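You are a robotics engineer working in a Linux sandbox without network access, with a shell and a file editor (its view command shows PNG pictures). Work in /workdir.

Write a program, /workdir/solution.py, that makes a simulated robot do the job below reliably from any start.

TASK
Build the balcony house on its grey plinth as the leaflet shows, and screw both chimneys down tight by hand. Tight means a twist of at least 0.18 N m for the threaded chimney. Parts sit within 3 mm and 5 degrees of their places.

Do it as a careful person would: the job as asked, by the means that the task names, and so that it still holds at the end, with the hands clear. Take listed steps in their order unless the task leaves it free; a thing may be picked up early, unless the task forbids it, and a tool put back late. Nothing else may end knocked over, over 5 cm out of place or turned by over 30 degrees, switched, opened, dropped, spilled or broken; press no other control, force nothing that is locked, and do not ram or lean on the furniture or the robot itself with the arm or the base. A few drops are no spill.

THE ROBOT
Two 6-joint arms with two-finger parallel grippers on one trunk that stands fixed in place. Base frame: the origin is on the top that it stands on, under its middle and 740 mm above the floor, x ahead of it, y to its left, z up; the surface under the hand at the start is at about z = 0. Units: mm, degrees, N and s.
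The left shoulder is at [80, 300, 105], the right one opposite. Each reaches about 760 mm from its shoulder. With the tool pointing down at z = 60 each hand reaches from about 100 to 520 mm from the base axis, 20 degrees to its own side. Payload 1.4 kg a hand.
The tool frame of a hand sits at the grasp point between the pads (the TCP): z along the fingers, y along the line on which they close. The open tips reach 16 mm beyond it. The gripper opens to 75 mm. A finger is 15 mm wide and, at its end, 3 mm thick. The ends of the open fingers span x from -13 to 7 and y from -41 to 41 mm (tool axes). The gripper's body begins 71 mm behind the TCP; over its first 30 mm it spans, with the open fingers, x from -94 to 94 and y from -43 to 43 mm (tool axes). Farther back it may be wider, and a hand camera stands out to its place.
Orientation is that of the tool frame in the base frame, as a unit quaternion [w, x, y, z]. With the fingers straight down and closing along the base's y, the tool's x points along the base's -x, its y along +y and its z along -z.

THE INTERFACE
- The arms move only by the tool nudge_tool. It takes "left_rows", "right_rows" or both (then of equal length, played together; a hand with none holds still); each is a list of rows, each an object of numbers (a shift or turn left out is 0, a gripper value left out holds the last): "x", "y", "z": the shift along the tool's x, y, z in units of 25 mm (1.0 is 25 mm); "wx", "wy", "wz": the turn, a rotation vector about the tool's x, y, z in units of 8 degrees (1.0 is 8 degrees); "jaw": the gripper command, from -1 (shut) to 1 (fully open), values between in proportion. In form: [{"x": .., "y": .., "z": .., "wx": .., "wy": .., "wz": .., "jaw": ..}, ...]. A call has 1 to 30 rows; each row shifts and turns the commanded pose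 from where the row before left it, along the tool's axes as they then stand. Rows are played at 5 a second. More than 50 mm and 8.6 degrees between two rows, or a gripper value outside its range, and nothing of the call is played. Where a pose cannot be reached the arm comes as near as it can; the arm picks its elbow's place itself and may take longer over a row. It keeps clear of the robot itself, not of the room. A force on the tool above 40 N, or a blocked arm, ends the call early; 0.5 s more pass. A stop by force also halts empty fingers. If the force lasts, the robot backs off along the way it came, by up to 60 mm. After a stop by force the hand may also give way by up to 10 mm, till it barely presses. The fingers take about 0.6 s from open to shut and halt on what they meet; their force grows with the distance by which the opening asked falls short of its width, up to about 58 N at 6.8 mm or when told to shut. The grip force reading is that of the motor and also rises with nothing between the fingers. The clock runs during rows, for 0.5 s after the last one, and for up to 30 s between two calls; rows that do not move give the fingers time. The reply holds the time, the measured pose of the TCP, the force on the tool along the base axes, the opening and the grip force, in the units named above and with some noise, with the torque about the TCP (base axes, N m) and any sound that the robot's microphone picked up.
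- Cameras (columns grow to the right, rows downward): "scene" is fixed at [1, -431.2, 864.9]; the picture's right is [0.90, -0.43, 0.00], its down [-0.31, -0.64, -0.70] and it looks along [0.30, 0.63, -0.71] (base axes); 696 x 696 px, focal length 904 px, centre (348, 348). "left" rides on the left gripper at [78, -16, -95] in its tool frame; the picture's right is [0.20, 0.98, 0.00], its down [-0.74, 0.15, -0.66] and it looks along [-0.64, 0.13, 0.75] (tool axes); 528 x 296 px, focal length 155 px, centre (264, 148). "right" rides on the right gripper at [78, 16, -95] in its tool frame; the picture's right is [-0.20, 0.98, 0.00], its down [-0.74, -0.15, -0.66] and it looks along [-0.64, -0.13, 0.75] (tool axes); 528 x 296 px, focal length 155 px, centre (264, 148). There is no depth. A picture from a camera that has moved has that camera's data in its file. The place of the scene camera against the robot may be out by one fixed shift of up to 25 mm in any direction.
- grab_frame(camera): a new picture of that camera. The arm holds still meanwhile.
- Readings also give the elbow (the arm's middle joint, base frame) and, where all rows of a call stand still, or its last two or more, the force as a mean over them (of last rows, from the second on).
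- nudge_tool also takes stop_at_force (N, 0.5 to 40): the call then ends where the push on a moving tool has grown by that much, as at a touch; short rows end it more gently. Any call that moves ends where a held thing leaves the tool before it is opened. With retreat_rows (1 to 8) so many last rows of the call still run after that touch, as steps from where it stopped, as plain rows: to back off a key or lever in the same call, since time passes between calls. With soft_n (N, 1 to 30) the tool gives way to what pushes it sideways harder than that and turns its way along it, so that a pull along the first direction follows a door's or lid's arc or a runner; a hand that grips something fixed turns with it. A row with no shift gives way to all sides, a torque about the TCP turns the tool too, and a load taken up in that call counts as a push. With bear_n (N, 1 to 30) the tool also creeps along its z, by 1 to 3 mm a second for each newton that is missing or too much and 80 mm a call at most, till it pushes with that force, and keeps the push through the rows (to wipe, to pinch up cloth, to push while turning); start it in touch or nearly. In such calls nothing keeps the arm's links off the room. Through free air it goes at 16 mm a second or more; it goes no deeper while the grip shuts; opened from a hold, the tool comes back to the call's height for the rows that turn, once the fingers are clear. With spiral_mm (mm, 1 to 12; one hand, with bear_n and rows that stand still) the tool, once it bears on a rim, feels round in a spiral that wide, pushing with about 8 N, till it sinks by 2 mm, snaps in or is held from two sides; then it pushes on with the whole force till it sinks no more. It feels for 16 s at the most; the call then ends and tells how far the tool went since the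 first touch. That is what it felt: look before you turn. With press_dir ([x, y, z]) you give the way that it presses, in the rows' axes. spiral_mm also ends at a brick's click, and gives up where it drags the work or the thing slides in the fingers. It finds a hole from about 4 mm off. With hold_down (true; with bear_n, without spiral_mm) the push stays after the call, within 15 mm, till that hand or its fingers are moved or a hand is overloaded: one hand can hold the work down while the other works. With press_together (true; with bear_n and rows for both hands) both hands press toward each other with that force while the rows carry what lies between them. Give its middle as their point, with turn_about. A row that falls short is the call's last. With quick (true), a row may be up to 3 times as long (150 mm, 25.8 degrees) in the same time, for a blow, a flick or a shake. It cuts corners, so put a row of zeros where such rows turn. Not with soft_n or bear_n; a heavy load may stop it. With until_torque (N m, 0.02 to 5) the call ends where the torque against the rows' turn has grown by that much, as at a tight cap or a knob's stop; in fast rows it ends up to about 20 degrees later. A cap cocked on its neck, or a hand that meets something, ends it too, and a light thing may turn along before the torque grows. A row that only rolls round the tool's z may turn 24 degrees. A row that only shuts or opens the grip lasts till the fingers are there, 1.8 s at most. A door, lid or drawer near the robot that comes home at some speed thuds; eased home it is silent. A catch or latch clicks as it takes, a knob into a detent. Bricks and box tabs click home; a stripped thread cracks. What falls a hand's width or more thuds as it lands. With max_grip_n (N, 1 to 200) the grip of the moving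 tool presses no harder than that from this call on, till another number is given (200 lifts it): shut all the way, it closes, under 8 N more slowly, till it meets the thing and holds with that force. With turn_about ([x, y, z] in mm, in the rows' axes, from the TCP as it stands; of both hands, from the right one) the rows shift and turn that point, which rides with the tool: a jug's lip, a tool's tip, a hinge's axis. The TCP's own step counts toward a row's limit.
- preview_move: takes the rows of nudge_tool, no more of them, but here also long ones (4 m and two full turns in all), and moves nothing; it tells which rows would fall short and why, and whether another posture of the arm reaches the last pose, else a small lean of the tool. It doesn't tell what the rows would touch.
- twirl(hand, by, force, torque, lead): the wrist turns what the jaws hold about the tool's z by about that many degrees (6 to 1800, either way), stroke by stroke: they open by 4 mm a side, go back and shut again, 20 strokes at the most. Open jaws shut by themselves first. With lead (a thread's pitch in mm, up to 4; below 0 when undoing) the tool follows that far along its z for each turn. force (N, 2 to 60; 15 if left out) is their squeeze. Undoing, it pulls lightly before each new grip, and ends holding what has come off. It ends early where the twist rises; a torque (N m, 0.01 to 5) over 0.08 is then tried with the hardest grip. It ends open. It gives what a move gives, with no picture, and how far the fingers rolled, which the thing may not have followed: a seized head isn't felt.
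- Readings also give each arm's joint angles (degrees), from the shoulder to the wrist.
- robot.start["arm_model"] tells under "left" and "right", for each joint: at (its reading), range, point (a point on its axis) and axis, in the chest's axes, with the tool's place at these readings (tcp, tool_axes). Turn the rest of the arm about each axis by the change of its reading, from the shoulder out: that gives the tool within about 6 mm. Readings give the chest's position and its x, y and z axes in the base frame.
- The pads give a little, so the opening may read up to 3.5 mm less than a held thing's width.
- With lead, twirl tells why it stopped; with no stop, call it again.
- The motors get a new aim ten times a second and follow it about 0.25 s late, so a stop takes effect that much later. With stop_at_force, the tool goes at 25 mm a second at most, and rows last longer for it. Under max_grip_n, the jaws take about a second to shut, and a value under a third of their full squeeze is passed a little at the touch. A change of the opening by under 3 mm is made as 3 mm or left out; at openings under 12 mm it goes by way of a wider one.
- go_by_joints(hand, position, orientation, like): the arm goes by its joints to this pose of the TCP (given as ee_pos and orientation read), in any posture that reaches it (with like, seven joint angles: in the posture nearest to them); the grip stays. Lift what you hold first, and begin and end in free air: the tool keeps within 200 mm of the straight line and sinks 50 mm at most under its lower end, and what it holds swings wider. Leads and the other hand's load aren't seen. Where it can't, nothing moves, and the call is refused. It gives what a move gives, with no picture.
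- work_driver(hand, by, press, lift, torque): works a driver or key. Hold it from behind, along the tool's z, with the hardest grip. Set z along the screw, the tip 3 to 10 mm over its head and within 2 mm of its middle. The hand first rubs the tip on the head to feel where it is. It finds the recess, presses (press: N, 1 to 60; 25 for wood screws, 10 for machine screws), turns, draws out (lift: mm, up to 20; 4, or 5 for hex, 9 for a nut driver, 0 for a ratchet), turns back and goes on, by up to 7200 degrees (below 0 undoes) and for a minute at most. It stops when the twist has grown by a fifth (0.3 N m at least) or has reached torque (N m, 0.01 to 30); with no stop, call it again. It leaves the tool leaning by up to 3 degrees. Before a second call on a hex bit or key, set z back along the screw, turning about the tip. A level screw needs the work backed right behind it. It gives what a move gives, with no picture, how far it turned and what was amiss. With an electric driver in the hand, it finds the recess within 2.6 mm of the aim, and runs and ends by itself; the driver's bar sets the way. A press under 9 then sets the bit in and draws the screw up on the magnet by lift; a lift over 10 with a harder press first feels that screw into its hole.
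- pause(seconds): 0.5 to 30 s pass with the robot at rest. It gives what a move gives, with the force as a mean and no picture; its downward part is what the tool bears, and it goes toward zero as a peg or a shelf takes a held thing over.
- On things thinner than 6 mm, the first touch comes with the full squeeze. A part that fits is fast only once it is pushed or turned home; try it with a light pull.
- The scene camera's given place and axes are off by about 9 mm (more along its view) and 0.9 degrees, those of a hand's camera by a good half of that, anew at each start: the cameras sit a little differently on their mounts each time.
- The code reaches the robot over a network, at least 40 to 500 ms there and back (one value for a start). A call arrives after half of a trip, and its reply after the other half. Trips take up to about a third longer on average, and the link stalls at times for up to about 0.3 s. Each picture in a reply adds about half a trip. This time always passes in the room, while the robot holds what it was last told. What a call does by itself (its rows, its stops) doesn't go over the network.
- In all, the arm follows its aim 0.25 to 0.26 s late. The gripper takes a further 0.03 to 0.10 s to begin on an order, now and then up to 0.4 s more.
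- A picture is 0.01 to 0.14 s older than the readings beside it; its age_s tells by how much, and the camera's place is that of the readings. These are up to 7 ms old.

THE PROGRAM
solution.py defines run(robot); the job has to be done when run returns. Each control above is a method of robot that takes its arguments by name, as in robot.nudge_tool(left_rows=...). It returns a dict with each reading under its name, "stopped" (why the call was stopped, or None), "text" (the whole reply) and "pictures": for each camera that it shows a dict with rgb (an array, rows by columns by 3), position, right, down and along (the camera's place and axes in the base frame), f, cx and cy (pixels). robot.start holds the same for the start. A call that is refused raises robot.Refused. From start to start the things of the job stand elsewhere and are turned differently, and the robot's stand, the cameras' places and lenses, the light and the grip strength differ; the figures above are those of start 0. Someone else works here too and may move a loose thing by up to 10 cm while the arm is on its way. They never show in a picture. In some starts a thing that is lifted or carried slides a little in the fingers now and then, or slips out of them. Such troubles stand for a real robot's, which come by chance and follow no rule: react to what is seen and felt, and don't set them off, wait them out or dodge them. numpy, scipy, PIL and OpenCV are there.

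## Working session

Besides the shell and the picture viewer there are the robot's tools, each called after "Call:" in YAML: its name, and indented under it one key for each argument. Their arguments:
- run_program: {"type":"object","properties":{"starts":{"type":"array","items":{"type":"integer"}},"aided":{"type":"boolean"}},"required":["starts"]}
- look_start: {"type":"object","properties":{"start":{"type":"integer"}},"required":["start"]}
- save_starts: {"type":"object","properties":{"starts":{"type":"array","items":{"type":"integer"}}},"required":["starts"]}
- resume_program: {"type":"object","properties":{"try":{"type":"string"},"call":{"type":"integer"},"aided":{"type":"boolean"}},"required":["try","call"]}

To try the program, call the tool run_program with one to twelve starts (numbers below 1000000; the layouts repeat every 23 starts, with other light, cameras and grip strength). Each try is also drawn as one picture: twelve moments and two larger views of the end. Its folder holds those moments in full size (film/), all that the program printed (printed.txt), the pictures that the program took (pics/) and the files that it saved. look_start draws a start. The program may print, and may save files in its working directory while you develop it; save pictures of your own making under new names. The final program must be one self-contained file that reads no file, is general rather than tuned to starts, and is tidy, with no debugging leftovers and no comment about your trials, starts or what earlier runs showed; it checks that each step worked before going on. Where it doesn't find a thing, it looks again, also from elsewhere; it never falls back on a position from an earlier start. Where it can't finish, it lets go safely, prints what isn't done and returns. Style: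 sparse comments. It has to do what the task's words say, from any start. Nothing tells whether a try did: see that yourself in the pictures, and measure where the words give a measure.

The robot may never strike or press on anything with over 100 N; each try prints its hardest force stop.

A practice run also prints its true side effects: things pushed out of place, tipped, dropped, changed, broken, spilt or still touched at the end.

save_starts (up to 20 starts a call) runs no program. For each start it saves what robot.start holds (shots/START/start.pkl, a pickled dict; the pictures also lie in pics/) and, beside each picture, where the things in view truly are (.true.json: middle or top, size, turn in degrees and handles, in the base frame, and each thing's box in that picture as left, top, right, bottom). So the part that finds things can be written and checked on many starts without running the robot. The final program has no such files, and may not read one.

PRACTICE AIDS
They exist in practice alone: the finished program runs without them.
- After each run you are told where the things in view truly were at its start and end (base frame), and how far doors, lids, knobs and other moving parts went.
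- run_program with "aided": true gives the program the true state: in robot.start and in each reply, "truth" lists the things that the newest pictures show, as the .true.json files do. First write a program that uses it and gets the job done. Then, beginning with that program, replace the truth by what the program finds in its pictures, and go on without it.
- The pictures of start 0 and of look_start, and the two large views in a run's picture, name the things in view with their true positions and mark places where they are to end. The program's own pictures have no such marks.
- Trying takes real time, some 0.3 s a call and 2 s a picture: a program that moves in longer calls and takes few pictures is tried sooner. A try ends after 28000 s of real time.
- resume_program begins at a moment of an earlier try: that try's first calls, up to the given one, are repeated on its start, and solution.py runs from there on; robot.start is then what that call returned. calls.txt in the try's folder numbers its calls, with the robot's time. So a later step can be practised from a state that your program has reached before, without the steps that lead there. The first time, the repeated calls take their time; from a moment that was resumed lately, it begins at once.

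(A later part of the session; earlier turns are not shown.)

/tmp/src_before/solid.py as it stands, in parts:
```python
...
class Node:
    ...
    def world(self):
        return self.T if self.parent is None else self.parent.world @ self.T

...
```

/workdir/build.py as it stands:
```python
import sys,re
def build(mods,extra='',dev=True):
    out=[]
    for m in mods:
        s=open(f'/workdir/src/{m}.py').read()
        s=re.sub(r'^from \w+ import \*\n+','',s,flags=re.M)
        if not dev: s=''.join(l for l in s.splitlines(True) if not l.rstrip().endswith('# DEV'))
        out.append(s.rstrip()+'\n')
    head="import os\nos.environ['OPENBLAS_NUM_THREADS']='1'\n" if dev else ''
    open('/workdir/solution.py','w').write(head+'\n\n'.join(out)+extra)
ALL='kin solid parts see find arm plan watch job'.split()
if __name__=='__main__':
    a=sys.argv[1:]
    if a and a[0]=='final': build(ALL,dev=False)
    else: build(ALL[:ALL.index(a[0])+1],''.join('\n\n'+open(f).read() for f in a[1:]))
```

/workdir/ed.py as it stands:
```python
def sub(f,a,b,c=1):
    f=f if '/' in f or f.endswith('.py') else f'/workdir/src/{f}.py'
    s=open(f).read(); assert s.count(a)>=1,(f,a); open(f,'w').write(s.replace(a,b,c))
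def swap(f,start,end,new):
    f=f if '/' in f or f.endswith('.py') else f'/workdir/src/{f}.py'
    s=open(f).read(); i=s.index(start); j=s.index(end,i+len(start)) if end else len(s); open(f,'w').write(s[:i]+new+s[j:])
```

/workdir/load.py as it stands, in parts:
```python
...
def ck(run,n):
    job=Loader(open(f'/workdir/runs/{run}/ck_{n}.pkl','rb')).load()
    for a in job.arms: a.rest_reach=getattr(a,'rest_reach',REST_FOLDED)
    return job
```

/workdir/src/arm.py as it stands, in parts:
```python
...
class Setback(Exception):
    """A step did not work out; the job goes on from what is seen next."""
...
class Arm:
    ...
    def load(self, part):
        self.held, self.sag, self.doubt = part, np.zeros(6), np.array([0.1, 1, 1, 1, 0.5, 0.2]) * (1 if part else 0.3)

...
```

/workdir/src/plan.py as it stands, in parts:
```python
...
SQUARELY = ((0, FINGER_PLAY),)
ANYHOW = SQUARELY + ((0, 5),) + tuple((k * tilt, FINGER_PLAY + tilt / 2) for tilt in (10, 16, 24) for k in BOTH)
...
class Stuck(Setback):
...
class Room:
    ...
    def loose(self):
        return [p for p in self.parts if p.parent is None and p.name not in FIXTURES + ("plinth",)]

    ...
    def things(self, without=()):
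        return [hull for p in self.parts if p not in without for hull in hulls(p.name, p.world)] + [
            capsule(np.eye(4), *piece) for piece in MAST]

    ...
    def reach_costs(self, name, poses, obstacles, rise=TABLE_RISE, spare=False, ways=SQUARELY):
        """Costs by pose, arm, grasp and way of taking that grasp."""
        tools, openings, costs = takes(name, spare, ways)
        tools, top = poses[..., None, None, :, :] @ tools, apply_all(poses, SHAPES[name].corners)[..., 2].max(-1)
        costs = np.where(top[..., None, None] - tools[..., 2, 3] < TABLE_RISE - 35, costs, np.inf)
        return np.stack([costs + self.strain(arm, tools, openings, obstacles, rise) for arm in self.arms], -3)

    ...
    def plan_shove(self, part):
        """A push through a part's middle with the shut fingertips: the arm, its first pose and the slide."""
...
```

```bash
cd /workdir; grep -h "leaflets" runs/038_*/log.txt | cut -c1-150; python lfmove.py 038; grep -n "slipped" runs/038_start185/log.txt; grep -v "^    " runs/038_start185/log.txt | tail -62 | cut -c1-200 | head -48
```

```text
[89 222s cpu39] leaflets [(array([ 639., -193.]), -90.0), (array([ 593., -876.]), -90.0)]
[69 147s cpu27] leaflets [(array([ 636., -197.]), -90.0), (array([ 589., -880.]), -90.0)]
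[90 214s cpu32] leaflets [(array([ 622., -216.]), -89.0)]
[94 195s cpu34] leaflets [(array([624., 111.]), -87.0), (array([ 592., -580.]), -90.0)]
[90 195s cpu35] leaflets [(array([623., 137.]), -88.0)]
[68 139s cpu22] leaflets [(array([ 584., -586.]), -90.0), (array([634.,  95.]), -90.0)]
[60 130s cpu21] leaflets [(array([628., 153.]), -91.0)]
[66 137s cpu27] leaflets [(array([ 629., -200.]), -90.0)]
[68 160s cpu26] leaflets [(array([627., 105.]), -89.0)]
[65 157s cpu27] leaflets [(array([ 629., -202.]), -90.0), (array([ 578., -883.]), -90.0)]
[81 202s cpu28] leaflets [(array([629., 106.]), -87.0), (array([ 593., -584.]), -90.0)]
[75 164s cpu28] leaflets [(array([ 631., -201.]), -90.0), (array([ 580., -884.]), -90.0)]
038 127:0.1(138)/0.1(111) 139:0.3(234)/0.2(102) 142:0.1(348) 155:0.1(180)/0.1(69) 159:0.1(363) 160:0.1(282) 161:0.1(216) 162:0.3(216)/0.2(42) 163:0.3(392) 164:0.1(155)/0.1(66) 178:0.1(152)/0.1(76) 185:0.1(312)/0.1(56)
220:[223 374s cpu36] SETBACK the floor slipped out of the fingers
386:[451 680s cpu62] SETBACK the baluster slipped out of the fingers
[439 657s cpu61] gauge baluster [ 0.28  0.15  0.69 -0.14 -0.08  0.02] 0.65 [(0.65, 0.7), (0.62, 1.0), (0.32, 6.9)] [ 0.32  0.87 53.65]
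[439 657s cpu61]    TRUE rel [0.79 0.24 0.58] 89.0 tilt 0 est [-0.29 -0.12  0.69]  plinth [402.0, -207.0, 106.0] -128.0
[439 657s cpu61] LEG baluster right final pinch [ 0.  0. 22.] lean 28.0 [ 2.  35.3  0.   0. ]
[442 669s cpu61] refind baluster [-0.12  0.01  0.04  0.    0.    0.  ] [0.87 0.84] [ 0.88  1.   17.95]
[445 672s cpu61] refind baluster [ 0.01  0.04  0.02 -0.01 -0.01  0.01] [0.78] [ 0.78  0.99 23.23]
[447 674s cpu62] at grasp [ 0.79  0.37  0.45 -0.02  0.09 -0.03] [ 0.94  0.3  -0.03]
[448 675s cpu62] shut 11.5 12.6 [ 0.53  0.23 -2.22]
[450 677s cpu62] hold baluster [ 1.2   0.02 -2.23  0.03  0.34  0.01] [1.48] [array([ 0.7 , 12.34])]
[450 677s cpu62] no low route
[451 680s cpu62] STOPPED stopped in row 10 (right hand): the held thing left the tool; the commanded pose is now the measured one
[451 680s cpu62] HEARD heard: thud
[451 680s cpu62] SETBACK the baluster slipped out of the fingers
[451 680s cpu62] vs truth roo -7,-1,0/0 | chi -8,0,0/22 | pli -8,-2,0/1 | han -7,-0,-1/-0 | bal 6,-30,13 | shu -9,-1,-1/0 | shu -9,-0,-1/0 | gro -9,-2,0/1 | bal -9,-1,-0 | doo -9,-1,-1/1 | bal 43,22,3
[464 704s cpu63] house [-0.36 -0.81  0.13 -0.07  0.16  0.07] [0.73] [array([0., 0.]), array([0., 0.]), array([ 0.44, 15.33]), array([ 0.63, 14.68]), array([  0.79, 142.81]), array([  0.73, 879.63])]
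[464 704s cpu63] stock baluster [ 548.6  -495.81   19.72] 0.01 [ 0.05  0.01 41.46] [864.2, 154.6]
[464 704s cpu65] sighted baluster 0.65 [ 519.22 -465.93    6.38] [ 0.55  0.83 -0.03]
[474 727s cpu67] located baluster 0.66 [ 519.82 -465.86    6.34] [ 0.26  0.97 -0.  ] 0.0 0
[474 727s cpu70] sighted baluster 0.64 [ 536.65 -465.51    6.65] [-0.16  0.99  0.02]
[482 751s cpu73] located baluster 0.6 [ 537.43 -465.75    6.13] [-0.  1.  0.] 0.0 0
[482 751s cpu73] searched [ 586.66 -443.92   25.  ] []
[484 751s cpu74] house [-0.3  -0.52 -0.38 -0.03  0.09  0.  ] [0.72] [array([0.63, 7.13]), array([  0.72, 839.13])]
[484 751s cpu74] gauge baluster [ 0.01  0.02 -0.16  0.15  0.07 -0.  ] 0.77 [(0.77, -0.2), (0.76, 0.2), (0.28, 7.3)] [ 0.28  0.86 30.26]
[484 751s cpu74]    TRUE rel [ 0.4  -0.21  0.47] 76.0 tilt 0 est [-0.15  0.37 -0.16]  plinth [402.0, -207.0, 106.0] -128.0
[486 751s cpu74] house [ 0.04 -0.13  0.    0.02  0.02  0.05] [0.73] [array([0.63, 7.12]), array([  0.73, 840.81])]
[486 751s cpu74] gauge baluster [ 0.26  0.11  0.61 -0.15  0.25  0.  ] 0.67 [(0.66, 0.4), (0.67, 0.6), (0.3, 7.4)] [ 0.3   0.86 29.56]
[486 751s cpu74]    TRUE rel [0.79 0.24 0.58] 89.0 tilt 0 est [-0.66 -0.19  0.61]  plinth [402.0, -207.0, 106.0] -128.0
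[486 751s cpu75] SETBACK the baluster is hemmed in
[486 751s cpu75] vs truth roo -7,-1,0/0 | chi -8,0,0/22 | pli -9,-1,0/1 | han -7,-0,-1/-0 | shu -10,-0,-1/0 | shu -10,0,-1/0 | gro -10,-1,-0/1 | bal -10,-0,-0 | doo -10,0,-1/1 | bal -9,1,-1 | chi -9,-
[492 774s cpu84] house [ 1.06  1.28  0.3  -0.47 -0.07 -0.43] [0.55 0.55 0.55 0.55 0.55 0.55 0.55 0.54 0.55 0.55 0.55 0.55 0.55] [array([  0.12, 447.46]), array([  0.73, 425.05]), array([  0.76, 149.52
[492 774s cpu85] SETBACK the baluster is hemmed in
[492 774s cpu85] vs truth roo -7,-1,0/0 | chi -8,0,0/22 | pli -8,-3,0/0 | han -7,-0,-1/-0 | shu -8,-3,-1/-0 | shu -8,-2,-1/-0 | gro -9,-3,-0/0 | bal -8,-3,0 | bal -8,-1,-0 | chi 32,-141,0/9 | upp -8,-
[499 800s cpu85] house [-1.25  0.41 -0.25  0.22  0.01  0.2 ] [0.71] [array([  0.72, 446.12]), array([  0.68, 612.99]), array([  0.72, 369.72])]
[499 800s cpu86] SETBACK the baluster is hemmed in
[499 800s cpu86] vs truth roo -7,-1,0/0 | chi -8,0,0/22 | pli -8,-2,0/1 | han -7,-0,-1/-0 | shu -8,-2,-1/0 | shu -8,-1,-1/0 | gro -8,-2,-0/1 | bal -7,-2,-0 | doo -8,-1,-1/1 | bal -7,-0,-0 | chi -9,-1,
[504 814s cpu89] house [ 1.55  0.15  0.23  0.27 -0.12  0.29] [0.66 0.67 0.66 0.66] [array([  0.63, 410.08]), array([  0.67, 468.6 ]), array([  0.7 , 275.82])]
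[504 814s cpu89] SETBACK the baluster is hemmed in
[504 814s cpu89] vs truth roo -7,-1,0/0 | chi -8,0,0/22 | pli -9,-3,0/1 | han -7,-0,-1/-0 | shu -9,-2,-1/0 | shu -9,-1,-1/0 | gro -9,-3,0/1 | bal -9,-2,-0 | bal -9,-1,-0 | chi -9,-1,0/22 | upp -9,-1,-
[509 829s cpu90] house [-1.96 -0.27 -0.06 -0.11  0.25 -0.04] [0.72] [array([  0.7 , 760.58]), array([  0.75, 326.46]), array([  0.72, 873.64])]
[509 829s cpu91] SETBACK the baluster is hemmed in
[509 829s cpu91] vs truth roo -7,-1,0/0 | chi -8,0,0/22 | pli -8,-1,0/1 | han -7,-0,-1/-0 | shu -8,-1,-1/0 | shu -8,-0,-1/0 | gro -8,-1,0/1 | bal -8,-1,-0 | doo -8,-0,-1/1 | bal -8,-0,-0 | chi -9,-1,0
[514 842s cpu91] house [ 0.71 -0.41  0.3  -0.12 -0.15 -0.22] [0.74] [array([  0.71, 408.56]), array([  0.79, 395.23]), array([  0.71, 451.76])]
[514 842s cpu92] SETBACK the baluster is hemmed in
[514 842s cpu92] vs truth roo -7,-1,0/0 | chi -8,0,0/22 | pli -8,-2,1/1 | han -7,-0,-1/-0 | shu -8,-1,-1/0 | shu -8,-1,-1/0 | gro -9,-2,0/1 | bal -8,-1,0 | doo -9,-1,-1/1 | bal -8,-0,0 | chi -9,-1,0/2
[519 855s cpu93] house [-0.38 -0.82 -0.29 -0.17  0.06  0.02] [0.73] [array([  0.76, 489.53]), array([  0.74, 378.21]), array([  0.71, 869.51])]
[519 855s cpu93] SETBACK the baluster is hemmed in
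[519 855s cpu93] vs truth roo -7,-1,0/0 | chi -8,0,0/22 | pli -8,-1,0/1 | han -7,-0,-1/-0 | shu -9,-1,-1/0 | shu -8,-0,-1/0 | gro -9,-1,-0/1 | bal -8,-1,0 | doo -9,-0,-1/1 | bal -8,0,-0 | chi -9,-1,0/
[524 869s cpu96] house [ 0.58 -0.42  0.42  0.01 -0.14 -0.17] [0.66 0.66 0.66 0.66] [array([  0.4 , 308.28]), array([  0.74, 463.46]), array([  0.74, 587.56])]
[524 869s cpu97] SETBACK the baluster is hemmed in
```

```bash
cd /workdir && grep -n "def plan_shove" -A52 src/plan.py; grep -n "def work_loose" -A42 src/job.py
```

```text
507:    def plan_shove(self, part):
508-        """A push through a part's middle with the shut fingertips: the arm, its first pose and the slide."""
509-        points, others, n = apply(part.world, skin(part.name)), self.things([part]), 700
510-        slides = rz(RANDOM.uniform(0, 360, n))[:, :3, 0] * RANDOM.uniform(25, 110, (n, 1))
511-        room = np.array([gaps(points + share * slides[:, None], 0, others + FEET, 60) for share in np.linspace(0, 1, 9)])
512-        ends = (part.middle + slides)[:, :2]
513-        from_house = gaps((part.middle + slides)[:, None], 0, hulls("plinth", self.plinth.world), 90)
514-        gain = room[-1] / 3 + from_house / 5 - norm(slides) / 20 - norm(ends - ends.clip(*self.strip)) / 3
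515-        keep = np.nonzero((room > min(room[0, 0], 4) - 1.5).all(0))[0]
516-        keep, tries = RANDOM.choice(keep, 9000 * bool(len(keep))), []
517-        slides, ways = slides[keep], unit(slides[keep])
518-        hand, radii = hand_points("left", 0)
519-        tools = turned_about(0 * UP, RANDOM.uniform(-50, 50, (len(keep), 3)) * (1, 1, 0)) @ rz(
520-            RANDOM.uniform(0, 360, len(keep))) @ ry(180) @ shift(-14 * UP)
521-        back = ((part.middle - points) @ ways.T).max(0) + RANDOM.uniform(-8, 14, len(keep))
522-        tools = shift((part.middle - back[:, None] * ways) * (1, 1, 0)) @ tools
523-        tools = raised(tools, points[:, 2].min() + 1 - (apply_all(tools, hand)[..., 2] - radii).min(1))
524-        for arm in self.arms:
525-            cost = self.strain(arm, tools, 0, self.things(), TABLE_RISE) - gain[keep]
526-            for share in (1, 0.75, 0.5, 0.25):
527-                i = np.nonzero(cost < np.inf)[0]
528-                cost[i] += self.strain(arm, shift(share * slides[i]) @ tools[i], 0, others, TABLE_RISE * (share == 1)) / 4
529-            tries += [(cost[i], arm, tools[i], slides[i]) for i in np.argsort(cost)[:1] if cost[i] < np.inf]
530-        if not tries:
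531-            raise Setback(f"neither hand can get at the {part.name}, even to push it")
532-        return min(tries, key=lambda t: t[0])[1:]
533-
534-    def builder(self):
535-        return min(self.arms, key=lambda arm: norm(arm.foot - self.plinth.middle))
536-
537-    def handy(self, plinth, slack):
538-        out = plinth.world[:3, 3] - self.builder().foot
539-        skew = abs(wrap(heading(plinth.world[:, 1]) - heading(out)))
540-        return abs(skew - SITE_SKEW) < slack and abs(norm(out) - SITE_DISTANCE) < 35 + 2 * slack
541-
542-    def shuts_in(self, site, without):
543-        """Whether a house on that site would keep the hands from a part."""
544-        house = hulls("plinth", site) + [(site @ shift((0, 15, 140)), np.array([85, 57, 50]), 0)]
545-        near = [p for p in self.loose() if p not in without and norm(p.middle - site[:3, 3]) < 220]
546-        return any(self.reach_costs(p.name, p.world, self.things([p, *without]) + house, spare=p.upset, ways=ANYHOW).min() > 12
547-                   for p in sorted(near, key=lambda p: norm(p.middle - site[:3, 3])))
548-
549-    def plan_drag(self, plinth):
550-        """A way to slide the plinth to a handy pose that disturbs few parts."""
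551-        arm, here, n = self.builder(), plinth.world, 1500
552-        bearing = heading(here[:3, 3] - arm.foot) + RANDOM.normal(0, 10, n)
553-        distance, skew = SITE_DISTANCE + RANDOM.uniform(-40, 35, n), SITE_SKEW * RANDOM.choice(BOTH, n)
554-        slide = arm.foot + rz(bearing)[:, :3, 0] * distance[:, None] - here[:3, 3]
555-        swivel, share = wrap(bearing + skew - heading(here[:, 1])), np.linspace(0, 1, 13)
556-        bulge = RANDOM.normal(size=(n, 1, 3)) * (15, 15, 0) * np.sin(np.pi * share)[:, None]
557-        paths = shift(slide[:, None] * share[:, None] + bulge) @ here @ rz(
558-            swivel[:, None] * share ** RANDOM.uniform(1, 2, (n, 1)))
559-        cost = abs(swivel) / 40 + (norm(slide) + norm(bulge).max(1) + distance) / 80
184:    def work_loose(self, part):
185-        """Has a part that can't be gripped looked for anew, or, every other time, pushed into the open."""
186-        self.shove_next = not self.shove_next
187-        if not self.shove_next:
188-            arm, tool, slide = self.plan_shove(part)
189-            log("SHOVE", part.name, part.middle, slide, arm.hand, tool[:3, 3], tool[:3, 2])  # DEV
190-            self.travel(self.use(arm), arm.joints(backed(tool, TABLE_RISE)), 0)
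191-            arm.settle(raised(tool, 20), 1.5)
192-            arm.settle(tool, 1.0, 10)
193-            arm.line(shift(slide) @ tool, 4, touching=True)
194-            arm.line(backed(shift(slide - 4 * unit(slide)) @ tool, TABLE_RISE))
195-            part.T = shift(slide) @ part.T
196-        self.lose(part, "lay where it could not be gripped")
197-
198-
199-# ---------------------------------------------------------------- the job
200-
201-FEEL_RADII = 0.75 * np.sqrt([0, *range(17)])
202-# A held chimney looks so much nearer to the hand's camera than it is.
203-CHIMNEY_NEARER = 0.6
204-SEAT_PLAY = 2.2
205-# The balusters can lean so far in their holes, and take the handrail along.
206-RAIL_LEAN, RAIL_PLAY = 6.0, 1.9
207-THREAD_START = 4.5
208-STROKE = 90.0
209-SNUG, TIGHT = 0.12, 0.31
210-MOST_SETBACKS = 12
211-
212-
213-class Job(Handler):
214-    def __init__(self, robot):
215-        super().__init__(robot)
216-        self.drag, self.fitted, self.tight, self.amiss = None, {}, set(), set()
217-        self.turned = collections.Counter()
218-
219-    def fit(self, leg, step):
220-        """Brings the held part over its guide, feels it in and lowers it to its seat."""
221-        arm, part = leg.arm, leg.part
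222-        planned = self.seat(step) @ leg.twin @ leg.grasp
223-
224-        def seated():
225-            tool = self.tool_for(arm, self.seat(step) @ leg.twin)
226-            release = max(step.release + planned[2, 3] - tool[2, 3], step.release) if step.release else 0
```

```bash
cd /workdir && sed -n 385,506p src/plan.py; grep -n "def advance" -A75 src/job.py | grep -v DEV
```

```text
        def free(a, b):
            q = between(arm, a, b, 14, 6)
            need = (at_ends[:, None] - 1.5 + 0.6 * norm(q[:, None] - ends)).min(2).clip(None, AMPLE - 0.1)
            return (room(q) >= need).all()

        ends = np.array([arm.q, goal])
        at_ends = room(ends)
        trees, link = ([[ends[0]]], [[ends[1]]]), list(ends) if free(*ends) else None
        for k in range(0 if link else 500):
            mine, theirs = trees[k % 2], trees[1 - k % 2]
            branch = mine[RANDOM.integers(len(mine))]
            step = (RANDOM.normal(size=6) * (0.6, 0.6, 0.7, 0.9, 0.6, 1) - (0, 0.5, 0.4, 0, 0, 0)) * min(9 + k / 2, 30)
            via = (branch[-1] + step + (theirs[0][0] - branch[-1]) * RANDOM.uniform(0, 1, 6) ** 2)
            via = via.clip(np.maximum(LOW, (-120, -45, 30, -80, 10, -180)), HIGH - (2, 2, 2, 4, 10, 4))
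            if room(via[None]).min() < AMPLE - 0.1 or not free(branch[-1], via):
                continue
            mine.append(branch + [via])
            near = sorted(theirs, key=lambda b: norm(b[-1] - via) + 15 * len(b))[:3]
            joined = next((mine[-1] + b[::-1] for b in near if free(via, b[-1])), None)
            if joined:
                link = joined[::-1] if k % 2 else joined
                break
        if link is None:
            raise Setback(f"no free way for the {arm.hand} arm")
        for k in range(len(link) - 2, 0, -1):
            if free(link[k - 1], link[k + 1]):
                del link[k]
        return np.concatenate([between(arm, a, b, 34, 8) for a, b in zip(link, link[1:])] + [ends[1:]])[1:]

    def travel(self, arm, goal, opening=None):
        arm.follow(self.route(arm, goal, opening), opening)

    def park(self, arm):
        if abs(arm.q - rest_joints(arm)).max() > 5:
            self.travel(arm, rest_joints(arm))

    def use(self, arm):
        self.park(arm.other)
        return arm

    def free_places(self, part, count, spare):
        """Random places on the kit's strip with room all round: where to let go, where the part then rests, costs."""
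        ways = [(T, T) for T in rests(part.name)[:None if spare else 1]]
        for T, rest in TIPPED.get(part.name, []) * spare:
            edge, rest = part.shape.corners[apply(T, part.shape.corners)[:, 2].argmin()], on_table(part.name, rest)
            ways += [(shift(apply(rest, edge) + 5 * UP) @ T @ shift(-edge), rest)] * 2
        ways = RANDOM.choice(np.array(ways), 1500)
        xy = RANDOM.uniform(*self.strip, (len(ways), 2))
        poses = (shift(np.c_[xy, np.zeros(len(xy))]) @ rz(RANDOM.uniform(0, 360, len(xy))))[:, None] @ ways
        luck = RANDOM.uniform(0, 15, len(poses))
        for k, stop in enumerate(self.chains.pop(part.name, [])):
            poses[k], luck[k] = stop[:2], 99
        points = apply_all(poses[:, 1], skin(part.name))
        tippy = (points[..., 2].max(1) / np.ptp(part.shape.corners, axis=0).min() - 1.6).clip(0)
        gap = gaps(points, 0, self.things([part]) + self.reserved + FEET, 30)
        gap *= ((points[..., :2] > self.strip[0]) & (points[..., :2] < self.strip[1])).all((1, 2))
        best = np.argsort(-gap - luck)
        best = best[gap[best] > 12][:count]
        return poses[best, 0], poses[best, 1], ((30 - gap) / 6 + tippy)[best]

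    def reach_costs(self, name, poses, obstacles, rise=TABLE_RISE, spare=False, ways=SQUARELY):
        """Costs by pose, arm, grasp and way of taking that grasp."""
        tools, openings, costs = takes(name, spare, ways)
        tools, top = poses[..., None, None, :, :] @ tools, apply_all(poses, SHAPES[name].corners)[..., 2].max(-1)
        costs = np.where(top[..., None, None] - tools[..., 2, 3] < TABLE_RISE - 35, costs, np.inf)
        return np.stack([costs + self.strain(arm, tools, openings, obstacles, rise) for arm in self.arms], -3)

    def blocker(self, part, pose, **how):
        """A loose part that keeps the hands from a pose."""
        near = sorted((p for p in self.loose() if p is not part), key=lambda p: norm(p.middle - pose[:3, 3]))
        for k, other in enumerate(near[:7]):
            if self.reach_costs(part.name, pose, self.things([part] + near[:k + 1]), **how).min() < np.inf:
                return other
        raise Stuck(part) if pose is part.T else Setback(f"neither hand can get at the place of the {part.name}")

    def next_leg(self, part, goal=None, rise=0.0, depth=0):
        """The next carry that brings a part nearer to its goal, or with none out of the way."""
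        obstacles = self.things([part])
        if depth > 3:
            raise Setback(f"the {part.name} is hemmed in")
        if goal is not None and self.reach_costs(part.name, goal, obstacles, rise).min() == np.inf:
            return self.next_leg(self.blocker(part, goal, rise=rise), depth=depth + 1)
        for spare, ways in itertools.product((False, True)[part.upset:], (SQUARELY, ANYHOW)):
            start = self.reach_costs(part.name, part.world, obstacles, spare=spare, ways=ways)
            leg = start.min() < np.inf and self.first_leg(part, goal, rise, spare, ways, start)
            if leg:
                return leg
        return self.next_leg(self.blocker(part, part.T, spare=True, ways=ANYHOW), depth=depth + 1)

    def first_leg(self, part, goal, rise, spare, ways, start):
        """Tries ever more places to change the grasp at, till a short chain of carries is found."""
        reach = functools.partial(self.reach_costs, part.name, obstacles=self.things([part]), spare=spare)
        count = np.clip((9000 if spare else 2500) * len(ways) // start[0].size, 6, 60)
        start = start + RANDOM.uniform(0, 2 * min(self.setbacks, 4), start.shape)
        stops = [Stop(part.world, part.world, np.inf, np.inf, start, start)]
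        if goal is not None:
            arrive = reach(goal, rise=rise)
            arrive[self.arms.index(self.builder().other)] += 10
            stops.append(Stop(goal, goal, 0, 0, arrive, arrive))
        for batch in range(14):
            arrive, leave = (np.array([getattr(s, way).min(2).ravel() for s in stops]) for way in ("arrive", "leave"))
            legs = np.array([(arrive + row).min(1) for row in leave]) + LEG_COST + [s.cost for s in stops]
            to_go = np.array([s.to_go for s in stops])
            for _ in range(4):
                to_go = np.minimum(to_go, (legs + to_go).min(1))
            if to_go[0] < LEG_COST * (2.1 + 0.6 * batch if batch < 13 else 99):
                onward = (legs + to_go).argmin(1)
                n = onward[0]
                self.chains[part.name] = [stops[k] for k in (onward[n], onward[onward[n]]) if k > 1]
                (tools, widths, _), (tool, opening, _) = grasps(part.name, spare), takes(part.name, spare, ways)
                a, g = divmod((leave[0] + arrive[n]).argmin(), len(tools))
                k, twin = start[a, g].argmin(), twins(part.name)[stops[n].arrive[a, g].argmin()]
                self.dbg = batch, to_go[0], k % len(ways), spare  # DEV
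                return Leg(part, self.arms[a], tool[g, k], opening[g, k], tools[g], widths[g],
                           stops[n].place, stops[n].rest, twin, stops[n].place is goal)
            places, rested, costs = self.free_places(part, count, spare)
            for place, rest, cost, arrive in zip(places, rested, costs, reach(places)):
                leave = arrive if np.allclose(place, rest) else reach(rest)
                stops.append(Stop(place, rest, cost, 8 * LEG_COST * (goal is not None) + 8 * (rest[2, 2] < 0.9), arrive, leave))
        return None

430:    def advance(self, step):
431-        if not self.surveyed:
432-            return self.survey()
433-        if step in self.fitted:
434-            return self.screw(step)
435-        parts = [part for part in self.loose() if part.name == step.name]
436-        if not parts:
437-            raise Setback(f"the {step.name} is not to be found")
438-        if not self.fitted and not self.handy(self.plinth, 7):
439-            return self.prepare_site()
440-        seat = self.seat(step)
441-        part = min(parts, key=lambda p: norm(p.middle - seat[:3, 3]) - 1000 * bool(self.leg and p is self.leg.part))
442-        if part.name in FRONTED and not part.plain and self.leg and part is self.leg.part:
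443-            part.base = None
444-            return self.make_sure([part], self.views_of(part.middle, 3, 260))
445-        level = raised(part.world, seat[2, 3] - part.world[2, 3])
446-        distance, angle = apart(level, seat @ twins(step.name))
447-        if self.leg and self.leg.final and self.leg.part.name == step.name and self.setbacks < 4 and (
448-                distance[0] < 3 and angle.min() < (23 if step.name == "chimney" else 10)):
449-            return self.adopt(self.leg._replace(part=part), step)
450-        self.carry(self.next_leg(part, raised(seat, step.release), step.entry - step.release + OVER_ENTRY), step)
451-
452-    def clear_hands(self):
453-        for arm in self.arms:
454-            if arm.held:
455-                arm.jaws(0)
456-            if self.slipped(arm):
457-                self.forget(arm.held)
458-                arm.load(None)
459-            cramped = self.clearance(arm, arm.q[None], arm.width, self.obstacles(arm), self.unknown_height)[0] < 8
460-            if cramped and not arm.held:
461-                arm.jaws(opening_for(arm.width) if arm.squeeze > 5 else arm.width)
462-                arm.line(backed(arm.tool, np.clip(self.unknown_height + 30 - arm.tool[2, 3], 50, 130)), 14)
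463-            if arm.held:
464-                arm.line(raised(arm.tool, 20), 10)
465-                self.put_aside(arm)
466-
467-    def recover(self, step):
468-        """Frees the hands after a setback, and finds the house and the parts again."""
469-        self.drag = None
470-        self.clear_hands()
471-        if not self.surveyed:
472-            return
473-        fell = self.just_lost
474-        if not fell and self.named("plinth"):
475-            self.refind_house(self.views_of(self.plinth.middle, 2, 300) + [self.scene()])
476-        self.search({step.name} - {part.name for part in self.loose()} if step not in self.fitted else ())
477-        rail, balusters = ([s for s in self.fitted if s.name == name] for name in ("handrail", "baluster"))
478-        for easily_upset in (rail or balusters) * fell:
479-            self.confirm(easily_upset)
480-
481-    def build(self):
482-        shaken, left = False, len(STEPS)
483-        for _ in range(200):
485-            if len(self.undone()) < left:
486-                self.setbacks, left = 0, len(self.undone())
487-            if not left or self.setbacks > MOST_SETBACKS:
488-                break
489-            try:
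490-                if shaken:
491-                    self.recover(self.undone()[0])
492-                shaken = False
493-                try:
494-                    self.advance(self.undone()[0])
495-                except Stuck as stuck:
496-                    self.work_loose(stuck.part)
497-            except Exception as why:
498-                print("Setback:", why)
501-                self.setbacks, shaken = self.setbacks + 1, True
502-
503-    def look_over(self):
504-        """Sees from the front that the fitted parts are still in their places."""
505-        arm, front = self.use(self.builder()), apply(self.plinth.world, (0, -50, 110))
```

```bash
cd /workdir && python - <<'E'
from ed import *
sub('plan','''        if depth > 3:
            raise Setback(f"the {part.name} is hemmed in")
''','''        if depth > 3:
            raise Stuck(part)
''')
E
python build.py job dev.py; ls runs/038_start185/ck_* | tr '\n' ' '; cat load.py; cat > t14.py <<'E'
exec(open('/workdir/load.py').read())
import time
job=ck('038_start185',int(sys.argv[1]))
B=[p for p in job.loose() if p.name=='baluster']
for b in B:
    print(b.middle,b.world[:3,2], job.strip)
    for others in ([b],B):
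        print(' reach',len(others),[job.reach_costs('baluster',b.world,job.things(others),spare=True,ways=w).min() for w in (SQUARELY,ANYHOW)])
    for k in range(3):
        t=time.process_time()
        try:
            arm,tool,slide=job.plan_shove(b); print('  shove',arm.hand,tool[:3,3],tool[:3,2],slide,time.process_time()-t)
        except Setback as e: print('  ',e)
E
```

```text
runs/038_start185/ck_0.pkl runs/038_start185/ck_102.pkl runs/038_start185/ck_119.pkl runs/038_start185/ck_143.pkl runs/038_start185/ck_184.pkl runs/038_start185/ck_213.pkl runs/038_start185/ck_223.pkl runs/038_start185/ck_277.pkl runs/038_start185/ck_306.pkl runs/038_start185/ck_341.pkl runs/038_start185/ck_379.pkl runs/038_start185/ck_412.pkl runs/038_start185/ck_439.pkl runs/038_start185/ck_451.pkl runs/038_start185/ck_486.pkl runs/038_start185/ck_492.pkl runs/038_start185/ck_499.pkl runs/038_start185/ck_504.pkl runs/038_start185/ck_509.pkl runs/038_start185/ck_514.pkl runs/038_start185/ck_519.pkl runs/038_start185/ck_524.pkl runs/038_start185/ck_530.pkl runs/038_start185/ck_536.pkl runs/038_start185/ck_542.pkl runs/038_start185/ck_547.pkl runs/038_start185/ck_75.pkl import sys,os,re; sys.path.insert(0,'/workdir')
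import build
exec(''.join(re.sub(r'^from \w+ import \*\n+','',open(f'/workdir/src/{m}.py').read(),flags=8)+'\n' for m in build.ALL)+open('/workdir/dev.py').read())
def log(*a,**k): pass
def ck(run,n):
    job=Loader(open(f'/workdir/runs/{run}/ck_{n}.pkl','rb')).load()
    for a in job.arms: a.rest_reach=getattr(a,'rest_reach',REST_FOLDED)
    return job
```

```bash
cd /workdir && timeout 300 python t14.py 486
```

```text
[ 519.82 -465.86    6.34] [ 0.49 -0.87 -0.  ] [[  40.   -502.6 ]
 [ 455.    249.61]]
 reach 1 [inf, inf]
 reach 2 [3.6491685591320127, 3.6491685591320127]
  shove right [ 513.53 -456.42   30.57] [ 0.64 -0.54 -0.55] [-49.41 -34.49   0.  ] 0.258384429
  shove right [ 515.18 -471.67   34.29] [ 0.7   0.48 -0.53] [-61.94 -10.22   0.  ] 0.23365527899999994
  shove right [ 517.88 -464.71   37.45] [ 0.67  0.52 -0.53] [-27.07 -30.58   0.  ] 0.2317352800000001
[ 537.43 -465.75    6.13] [-0.49  0.87  0.  ] [[  40.   -502.6 ]
 [ 455.    249.61]]
 reach 1 [inf, inf]
 reach 2 [4.442376821257226, 4.442376821257226]
  shove right [ 547.03 -493.29   18.42] [ 0.37 -0.12 -0.92] [-11.38  22.44   0.  ] 0.32476832499999997
  shove right [ 546.96 -496.5    16.95] [ 0.44  0.11 -0.89] [-50.13  93.62   0.  ] 0.328100257
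  shove right [ 521.72 -435.24   17.95] [ 0.23 -0.19 -0.95] [ 26.9  -59.68   0.  ] 0.324374304
```

```bash
cd /workdir && grep -n "def strain" -A42 src/plan.py; grep -n "def clearance" -A24 src/plan.py
```

```text
310:    def strain(self, arm, tools, opening, obstacles, rise=0.0):
311-        """The cost of coming down on tool poses from a height; infinite where it can't be done."""
312-        opening = np.broadcast_to(opening, tools.shape[:-2]).ravel()
313-        flat, costs = tools.reshape(-1, 4, 4), np.full(len(opening), np.inf)
314-        steep = np.nonzero(flat[:, 2, 2] < -math.cos(math.radians(MOST_LEAN)))[0]
315-        centres, radii, side = hand_spheres(arm.hand)
316-        obstacles, bulky = obstacles + arm_hulls(arm.other, rest_joints(arm.other)), centres[:, 2] < -70
317-        for i in np.array_split(steep, len(steep) // 2000 + 1):
318-            i = i[(flat[i, 2, :3] @ centres.T + np.outer(flat[i, 2, 1] * opening[i], side) - radii).min(1) > -flat[i, 2, 3]]
319-            cost, least = np.zeros(len(i)), np.full(len(i), AMPLE)
320-            for height in np.roll(np.linspace(rise, 0, math.ceil(rise / 28) + 1), 1):
321-                q = arm.joints(backed(flat[i], height))
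322-                here = (6 / (leeway(q).clip(0) + 2) + q[:, 1].clip(25) / 20 - 1.25
323-                        + sum(9 * (abs(q - balk).max(1) < 10) for balk in arm.balks))
324-                alive = leeway(q) > 0
325-                if alive.any():
326-                    own, *others = self.clearances(arm, q[alive], opening[i[alive]], obstacles)
327-                    here[alive] -= 2 * own.clip(None, 0)
328-                    least[alive] = np.min([least[alive], own + AMPLE, *others], 0)
329-                cost = np.maximum(cost, here)
330-                i, cost, least = (x[alive & (least > 0)] for x in (i, cost, least))
331-            if len(i):
332-                among_clutter = -gaps(apply_all(flat[i], centres[bulky]), radii[bulky], self.clutter(), 0)
333-                costs[i] = cost + 8 / (least + 2) + 15 * (flat[i, 2, 2] + 0.55).clip(0) + 0.7 * among_clutter
334-        return costs.reshape(tools.shape[:-2])
335-
336-    def low_route(self, arm, goal, droop):
337-        """A way that keeps the held part level and near the free table, so that it can't fall far."""
338-        load, obstacles, ends = carried(arm, droop), self.obstacles(arm), np.array([arm.tool, goal])
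339-        points, D = apply_all(ends, load), goal @ inv(arm.tool)
340-        (here, there), lows = points.mean(1) * (1, 1, 0), points[..., 2].min(1)
341-        levels = np.sort(np.r_[lows, np.arange(CARRY_HEIGHT, 285, 28)])
342-        swivel = math.degrees(math.atan2(D[1, 0] - D[0, 1], D[0, 0] + D[1, 1]))
343-        tilt = rotvec((rz(-swivel) @ D)[:3, :3])
344-        for yaw in (swivel, swivel - math.copysign(360, swivel)):
345-            last = int(max(norm(there - here) / 30, math.hypot(yaw, norm(tilt)) / 7.5)) + 2
346-            cells = np.intp(lattice(range(last + 1), range(-6, 7), range(len(levels)))).reshape(-1, 3)
347-            share = cells[:, :1] / last
348-            tools = rz(yaw * share[:, 0]) @ turned_about(0 * UP, tilt * share) @ arm.tool
349-            wanted = here + share * (there - here) + 28 * cells[:, 1:2] * unit(np.cross(UP, there - here))
350-            tools[:, :3, 3] = wanted - tools[:, :3, :3] @ load.mean(0)
351-            tools[:, 2, 3] = levels[cells[:, 2]] - (tools[:, 2, :3] @ load.T).min(1)
352-            q = arm.joints(tools)
288:    def clearances(self, arm, q, opening, obstacles, ground=0.0, load=None):
289-        """For each posture, the room left to the arm itself, the ground, the first joint's axis and the obstacles."""
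290-        links = arm.model(q)
291-        points, radii = hand_points(arm.hand, opening)
292-        shy = radii + 8 + 20 * (hand_spheres(arm.hand)[0][:, 0] > 70)
293-        if load is not None:
294-            points, radii, shy = np.r_[points, load], *(np.r_[r, np.full(len(load), 4.0)] for r in (radii, shy))
295-        points = apply_all(links[-1], points)
296-        shoulder = [capsule(np.eye(4), *piece[1:]) for piece in LIMBS[1:3]]
297-        own = np.minimum(gaps(apply_all(inv(links[1]), points), shy, shoulder),
298-                         gaps(points, shy, [capsule(shift(arm.foot), (0, 0, 0), (0, 0, 70), 45),
299-                                            capsule(shift(arm.foot), (0, 0, 65), (0, 0, 70), 60)]))
300-        points = np.concatenate([points] + [apply_all(links[k], s[:, :3]) for k, s in LIMB_SPHERES[::-1]], 1)
301-        radii = np.concatenate([radii] + [s[:, 3] for _, s in LIMB_SPHERES[::-1]])
302-        height = (points[..., 2] - radii)[:, :-len(LIMB_SPHERES[0][1])].min(1) - ground
303-        height = height if ground else np.where(height > 0, AMPLE, height)
304-        off_axis = ((links[4] - links[0])[..., 3] * links[0][..., 0]).sum(1) - 70
305-        return np.array([own, height, off_axis, gaps(points, radii, obstacles)])
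306-
307:    def clearance(self, *args):
308-        return self.clearances(*args).min(0)
309-
310-    def strain(self, arm, tools, opening, obstacles, rise=0.0):
311-        """The cost of coming down on tool poses from a height; infinite where it can't be done."""
312-        opening = np.broadcast_to(opening, tools.shape[:-2]).ravel()
313-        flat, costs = tools.reshape(-1, 4, 4), np.full(len(opening), np.inf)
314-        steep = np.nonzero(flat[:, 2, 2] < -math.cos(math.radians(MOST_LEAN)))[0]
315-        centres, radii, side = hand_spheres(arm.hand)
316-        obstacles, bulky = obstacles + arm_hulls(arm.other, rest_joints(arm.other)), centres[:, 2] < -70
317-        for i in np.array_split(steep, len(steep) // 2000 + 1):
318-            i = i[(flat[i, 2, :3] @ centres.T + np.outer(flat[i, 2, 1] * opening[i], side) - radii).min(1) > -flat[i, 2, 3]]
319-            cost, least = np.zeros(len(i)), np.full(len(i), AMPLE)
320-            for height in np.roll(np.linspace(rise, 0, math.ceil(rise / 28) + 1), 1):
321-                q = arm.joints(backed(flat[i], height))
322-                here = (6 / (leeway(q).clip(0) + 2) + q[:, 1].clip(25) / 20 - 1.25
323-                        + sum(9 * (abs(q - balk).max(1) < 10) for balk in arm.balks))
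324-                alive = leeway(q) > 0
325-                if alive.any():
326-                    own, *others = self.clearances(arm, q[alive], opening[i[alive]], obstacles)
327-                    here[alive] -= 2 * own.clip(None, 0)
328-                    least[alive] = np.min([least[alive], own + AMPLE, *others], 0)
329-                cost = np.maximum(cost, here)
330-                i, cost, least = (x[alive & (least > 0)] for x in (i, cost, least))
331-            if len(i):
```

```bash
cd /workdir && sed -n 1,64p src/plan.py; sed -n 200,222p src/plan.py; sed -n 1,183p src/job.py | grep -v "# DEV"
```

```text
from arm import *

# ---------------------------------------------------------------- clearance, grasps and routes

AMPLE = 12.0
CLUTTER_HEIGHT, KIT_HEIGHT = 62.0, 228.0
CARRY_HEIGHT = 26.0
TABLE_RISE = 80.0
FINGER_PLAY = 12.0
LEG_COST = 12.0
PAD = 9.5
TURNING_LEAN = 42
MOST_LEAN = 76
UNDER_SHOULDER = 105.0
# Ways to take a grasp: its tilt out of true, and the play of the open fingers.
SQUARELY = ((0, FINGER_PLAY),)
ANYHOW = SQUARELY + ((0, 5),) + tuple((k * tilt, FINGER_PLAY + tilt / 2) for tilt in (10, 16, 24) for k in BOTH)
# So far from an arm's foot and so skew to it, the house can be reached from its end and its front.
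SITE_DISTANCE, SITE_SKEW = 380.0, 54.0


def spots(xs, ys, zs, axis, width, cost):
    return [(point, axis, width, cost) for point in itertools.product(xs, ys, zs)]


def storey_spots(height):
    return (spots((-58, 58), [1.65], [16], 1, 43.3, 1)
            + spots((-56, 0, 56), (-6, 11), [height / 2], 2, height, 5))


def panel_spots(half):
    return (spots([0], (-3.4, 3.4), (12, 31, 52), 0, 2 * half, 1) + spots([0], (-5.8, 5.8), (42, 52), 0, 2 * half, 3)
            + spots([0], (-3.4, 3.4), [31.4], 2, 62.8, 4) + spots((7 - half, half - 7), [0], (8, 31), 1, 8, 3))


# Where the pads may meet on a part: point, closing axis, width, cost. Between two frames a finger would wedge.
PINCHES = {
    "plinth": spots((-68, 68), [-32], [42], 1, 8.4, 0),
    "ground storey": spots((-42, 42), [1.65], [54], 1, 43.3, 0) + spots((-54, 54), [1.65], (40, 52), 1, 43.3, 0.5),
    "upper storey": spots((-15, 15), [0], [54], 1, 46.6, 0) + spots((-60, 60), [1.65], (40, 55), 1, 43.3, 1),
    "door": [((0, 0, 56), 0, 36, 0), ((0, 0, 54), 1, 8, 5)],
    "shutter": [((0, 0, 56), 0, 28, 0), ((0, 0, 54), 1, 8, 5)],
    "floor": [((x, -37.5, z), 1, 20, abs(x) / 25 + (z - 14.6) / 2) for x in (-36, 0, 36) for z in (14.6, 17.2)],
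    "baluster": [((0, 0, 22), 1, 12.6, 0)],
    "handrail": [((x, 0, z), 1, 16, abs(x) / 25 + z - 8) for x in (-36, 0, 36) for z in (8, 10.4)],
    "roof": [((x, 0, z), 1, 22, abs(x) / 15 + (z - 29.4) / 2) for x in (-22, 0, 22) for z in (29.4, 32)],
    "chimney": [((0, 0, 20), 1, 24.2, 0)],
}
# More of them, for a part that has fallen over or is hard to get at.
SPARE_PINCHES = {
    "ground storey": storey_spots(70) + spots((-19, 19), [0], (16, 54), 1, 46.6, 2),
    "upper storey": storey_spots(72) + spots((-15, 15), [0], [16], 1, 46.6, 1),
    "door": panel_spots(18),
    "shutter": panel_spots(14),
    "floor": spots((-68, 68), [-37.5], [14.6], 1, 20, 8) + spots((-66, 0, 66), [-37.5], [8.9], 2, 17.8, 5)
    + spots((-66, 0, 66), [35], [3.4], 2, 6.8, 4),
    "baluster": spots((-1.2, 1.2), [0], [22], 1, 12.6, 1) + spots((-3.5, 3.5), [0], [24], 1, 12.6, 2)
    + spots((-1.2, 1.2), [0], [19.7], 2, 39.4, 4),
    "handrail": spots((-63, 63), [0], [8], 1, 16, 8) + spots((-63, 63), (-3, 3), [5.4], 2, 10.8, 8)
    + spots((-36, 0, 36), (-6, 6), [5.4], 2, 10.8, 2),
    "roof": spots((-70, 70), [0], [29.4], 1, 22, 14) + spots((-72, 72), [0], [18], 2, 36, 8)
    + spots((-24, 0, 24), (-9, 9), [18], 2, 36, 3),
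    "chimney": spots([0], [0], [13], 1, 22.5, 2) + spots((-2, 2), [0], [15], 2, 30, 5),
}
@functools.lru_cache(6)
def takes(name, spare, ways):
    """Each grasp on each twin in each way: tool poses, openings and costs."""
    tools, widths, costs = grasps(name, spare)
    turns = rz(np.arange(0, 360, 15)) if name == "chimney" and ways != SQUARELY else twins(name)
    twin, tilt, play = (np.array(column) for column in zip(*[(T, *way) for T in turns for way in ways]))
    tools = twin @ tools[:, None] @ shift(PAD * UP) @ rx(tilt) @ raised(np.eye(4), -PAD - abs(tilt) / 7)
    return tools, np.minimum(widths[:, None] + play, FULLY_OPEN), (costs[:, None] + abs(play - FINGER_PLAY)) / 2


def between(arm, a, b, mm, degrees):
    """Evenly spaced postures from one to another."""
    T = fk(arm.hand, np.linspace(a, b, 7))
    distance, angle = apart(T[:-1], T[1:])
    return np.linspace(a, b, int(6 * max(distance.max() / mm, angle.max() / degrees)) + 2)


def leeway(q):
    return np.minimum(q - LOW - (0, 0, 28, 0, 8, 0), HIGH - q - (0, 0, 0, 0, 8, 0)).min(-1)


def rest_joints(arm, outward=70.0):
    return arm.joints(shift(arm.foot) @ rz(outward * SIDE[arm.hand]) @ shift((arm.rest_reach, 0, 285)) @ ry(145))
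from watch import *

# ---------------------------------------------------------------- handling parts

OVER_ENTRY = 24.0
GRIP_SPREAD = (1.2, 0.4, 1.2, 0.6, 1.5, 0.6)
SLIDE_SPREAD = (6, 0.3, 6, 0.5, 10, 0.5)


class Handler(Watch):
    def __init__(self, robot):
        super().__init__(robot)
        self.leg, self.shove_next, self.sure_hold = None, False, True

    def lose(self, part, why):
        self.forget(part)
        raise Setback(f"the {part.name} {why}")

    def refind(self, part, views):
        """Refines where a loose part lies."""
        before, tries = part.T, []
        for widely in (False, True)[:1 + (len(views) == 1)]:
            part.T = before
            if widely:
                part.loosen(9, 7)
                Matcher(views[0], part.shape.paint[0]).search([part], part, part.spread, self.parts)
            part.ground(2.5, 2.5)
            outlines = align(views, [part], [part] + [view.node for view in views], self.parts, FINE)
            merit = rate(part, [o for o in outlines if o.view is views[-1]], views[-1:], self.parts, 0.5)
            tries.append(((0.3 if merit is None else merit) - 0.04 * widely, part.T))
        merit, part.T = max(tries, key=lambda t: t[0])
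        if merit < 0.3 or one_hole_along(part, views, self.parts):
            part.T = before
            self.lose(part, "is not where it was")

    def grip(self, arm, part, take, opening, width):
        """Comes down on a part, looking at it on the way, and shuts the jaws."""
        self.travel(self.use(arm), arm.joints(backed(part.world @ take, TABLE_RISE)), opening)
        planned, views = part.world @ take, [self.look(arm)]
        self.refind(part, views)
        over = min(apply(part.world, part.shape.corners)[:, 2].max() - apply(planned, PAD * UP)[2] + 17, 50)
        if apart(planned, part.world @ take)[0] < 7:
            arm.settle(backed(part.world @ take, over), 2.0)
            views.append(self.look(arm))
            self.refind(part, views)
        tool, within = part.world @ take, min((opening - width) / 6, 1.5)
        if self.take_stock([views[-1], self.scene()]) or len(views) == 1 or apart(planned, tool)[0] > 7:
            raise Setback("a part has been moved")
        if norm((arm.tool - backed(tool, over))[:2, 3]) > 1.3 * within:
            arm.settle(backed(tool, over), within)
        try:
            arm.settle(tool, 1.0, 12)
        except Setback:
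            self.lose(part, "could not be reached")
        arm.jaws(0)
        if not -4.5 < arm.width - width < 3.5:
            arm.jaws(opening)
            self.lose(part, "is not in the fingers as it should be")

    def pick(self, leg):
        arm, part, self.leg, self.sure_hold = leg.arm, leg.part, leg, True
        self.grip(arm, part, leg.take, leg.opening, leg.width)
        off = apply(inv(arm.tool) @ part.world @ leg.take, PAD * UP) * (1, 0, 1)
        part.T, part.parent = shift(-PAD * UP) @ inv(leg.grasp), Node(shift(off), arm.node, GRIP_SPREAD)
        arm.load(part)
        arm.line(shift((CARRY_HEIGHT + 2) * way_up(arm.tool)) @ arm.tool, 10)
        self.measure_hold(arm)

    def slipped(self, arm):
        return arm.held and arm.width < self.leg.width - 5

    def check_grip(self, arm):
        if self.slipped(arm):
            raise Setback(f"the {arm.held.name} slipped out of the fingers")

    def measure_hold(self, arm, at_house=False):
        """Refines where the held part sits in the fingers, and where the house stands."""
        self.check_grip(arm)
        part, hold, views = arm.held, arm.held.parent, [self.look(arm)]
        if at_house:
            views.append(self.scene())
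            self.refind_house(views)
        before, tries = hold.T, []
        for widen in (0, 0.5, 1, 2):
            hold.T = before
            if widen:
                Matcher(views[0], part.shape.paint[0]).search([part], hold, widen * np.array(SLIDE_SPREAD), self.parts)
            hold.put(hold.T, GRIP_SPREAD)
            outlines = align(views[:1], [part], [hold], self.parts, FINE)
            share, amount = agreement(outlines)
            by_chance = 2.5 / max(amount, 5)
            merit = (share - 0.06 * widen - by_chance) * (share > 0.5) if widen else share
            tries.append((merit * amount ** 0.3, hold.T, hold.prior, share + by_chance))
            if share > 0.72 - 0.1 * widen - 0.6 * by_chance:
                break
        hold.T, hold.prior, share = max(tries, key=lambda t: t[0])[1:]
        if at_house:
            self.plinth.ground(1.0, 0.6)
            outlines = align(views, [part, *self.house()], [hold, self.plinth, views[1].node], self.parts, FINE[1:])
            from_afar, amount = agreement(outlines, part, views[1])
            share = from_afar if amount > 100 else share
        if share < 0.46 and self.sure_hold and self.setbacks < 5:
            self.sure_hold = False
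            raise Setback(f"the {part.name} does not sit in the fingers as it should")

    def let_go(self, arm, rise):
        part = arm.held
        part.T, part.parent, part.base = part.world, None, 0.0
        arm.jaws(opening_for(self.leg.width))
        arm.load(None)
        arm.line(backed(arm.tool, rise), 16)

    def tool_for(self, arm, pose):
        return pose @ inv(arm.held.world) @ arm.tool

    def haul(self, arm, tool, droop=0.0):
        arm.follow(self.low_route(arm, tool, droop))
        self.check_grip(arm)

    def check_room(self, arm, tool, planned, rise):
        """Makes sure that a tool pose still works when it is no longer the planned one."""
        distance, angle = apart(tool, planned)
        if distance > 40 or angle > 25 or max(distance, angle) > 6 and self.strain(
                arm, backed(tool, 2), opening_for(arm.width), self.obstacles(arm), rise) == np.inf:
            raise Setback(f"the {arm.held.name} has slid in the fingers, or its place has moved")

    def lower(self, arm, tool, height, step):
        """Goes down to a height over a tool pose; tells how far short of it the hand stays."""
        arm.line(raised(tool, height), step, touching=True)
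        self.check_grip(arm)
        return arm.tool[2, 3] - tool[2, 3] - height

    def set_down(self, arm, place, rest, droop=0.0):
        """Puts the held part on the table; one that may hang lower than it seems is let go where it touches."""
        part, planned = arm.held, self.tool_for(arm, place)
        self.haul(arm, backed(planned, CARRY_HEIGHT + droop), droop)
        self.measure_hold(arm)
        tool = self.tool_for(arm, place)
        self.check_room(arm, tool, planned, TABLE_RISE)
        arm.settle(raised(tool, 8 + 1.2 * droop), 2.0)
        for height in np.arange(-2.5 * (bottom(part.name, place) < 1), 1 + droop, 12)[::-1]:
            short = self.lower(arm, tool, height, 5)
            if short > 25:
                break
        if short > 7 and not droop:
            self.reserved = hulls(part.name, place) + self.reserved
            raise Setback(f"something is under the {part.name}")
        arm.ease()
        self.let_go(arm, TABLE_RISE)
        part.T = rest
        self.refind(part, [self.look(arm)])

    def put_aside(self, arm):
        """Sets the held part down wherever that can be done; if its hold was unsure, it is looked for anew."""
        self.measure_hold(arm)
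        part, sure, self.sure_hold = arm.held, self.sure_hold, False
        droop = part.shape.radius * (0.3 if sure else 1.1)
        for height, spare in itertools.product((0, 4, 10, 20), (False, True)):
            places, rested, cost = self.free_places(part, 400, spare)
            places, rise = raised(places, height), max(TABLE_RISE, CARRY_HEIGHT + droop)
            cost += self.strain(arm, self.tool_for(arm, places), opening_for(arm.width), self.obstacles(arm), rise)
            if (cost < np.inf).any():
                self.set_down(arm, places[cost.argmin()], rested[cost.argmin()], droop)
                return None if sure else self.forget(part)
        raise Setback(f"found no place to put the {part.name} down")

    def put_straight_down(self):
        """Sets a part for which no place was found on whatever is under it."""
        for arm in (arm for arm in self.arms if arm.held):
            points = apply(arm.held.world, skin(arm.held.name))
            drops = np.linspace(0, points[:, 2].min(), 60)
            touches = gaps(points - drops[:, None, None] * UP, 0, self.things([arm.held])) < 1
            arm.line(raised(arm.tool, -drops[touches].min(initial=drops[-1])), 5, touching=True)
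            self.let_go(arm, TABLE_RISE)
```

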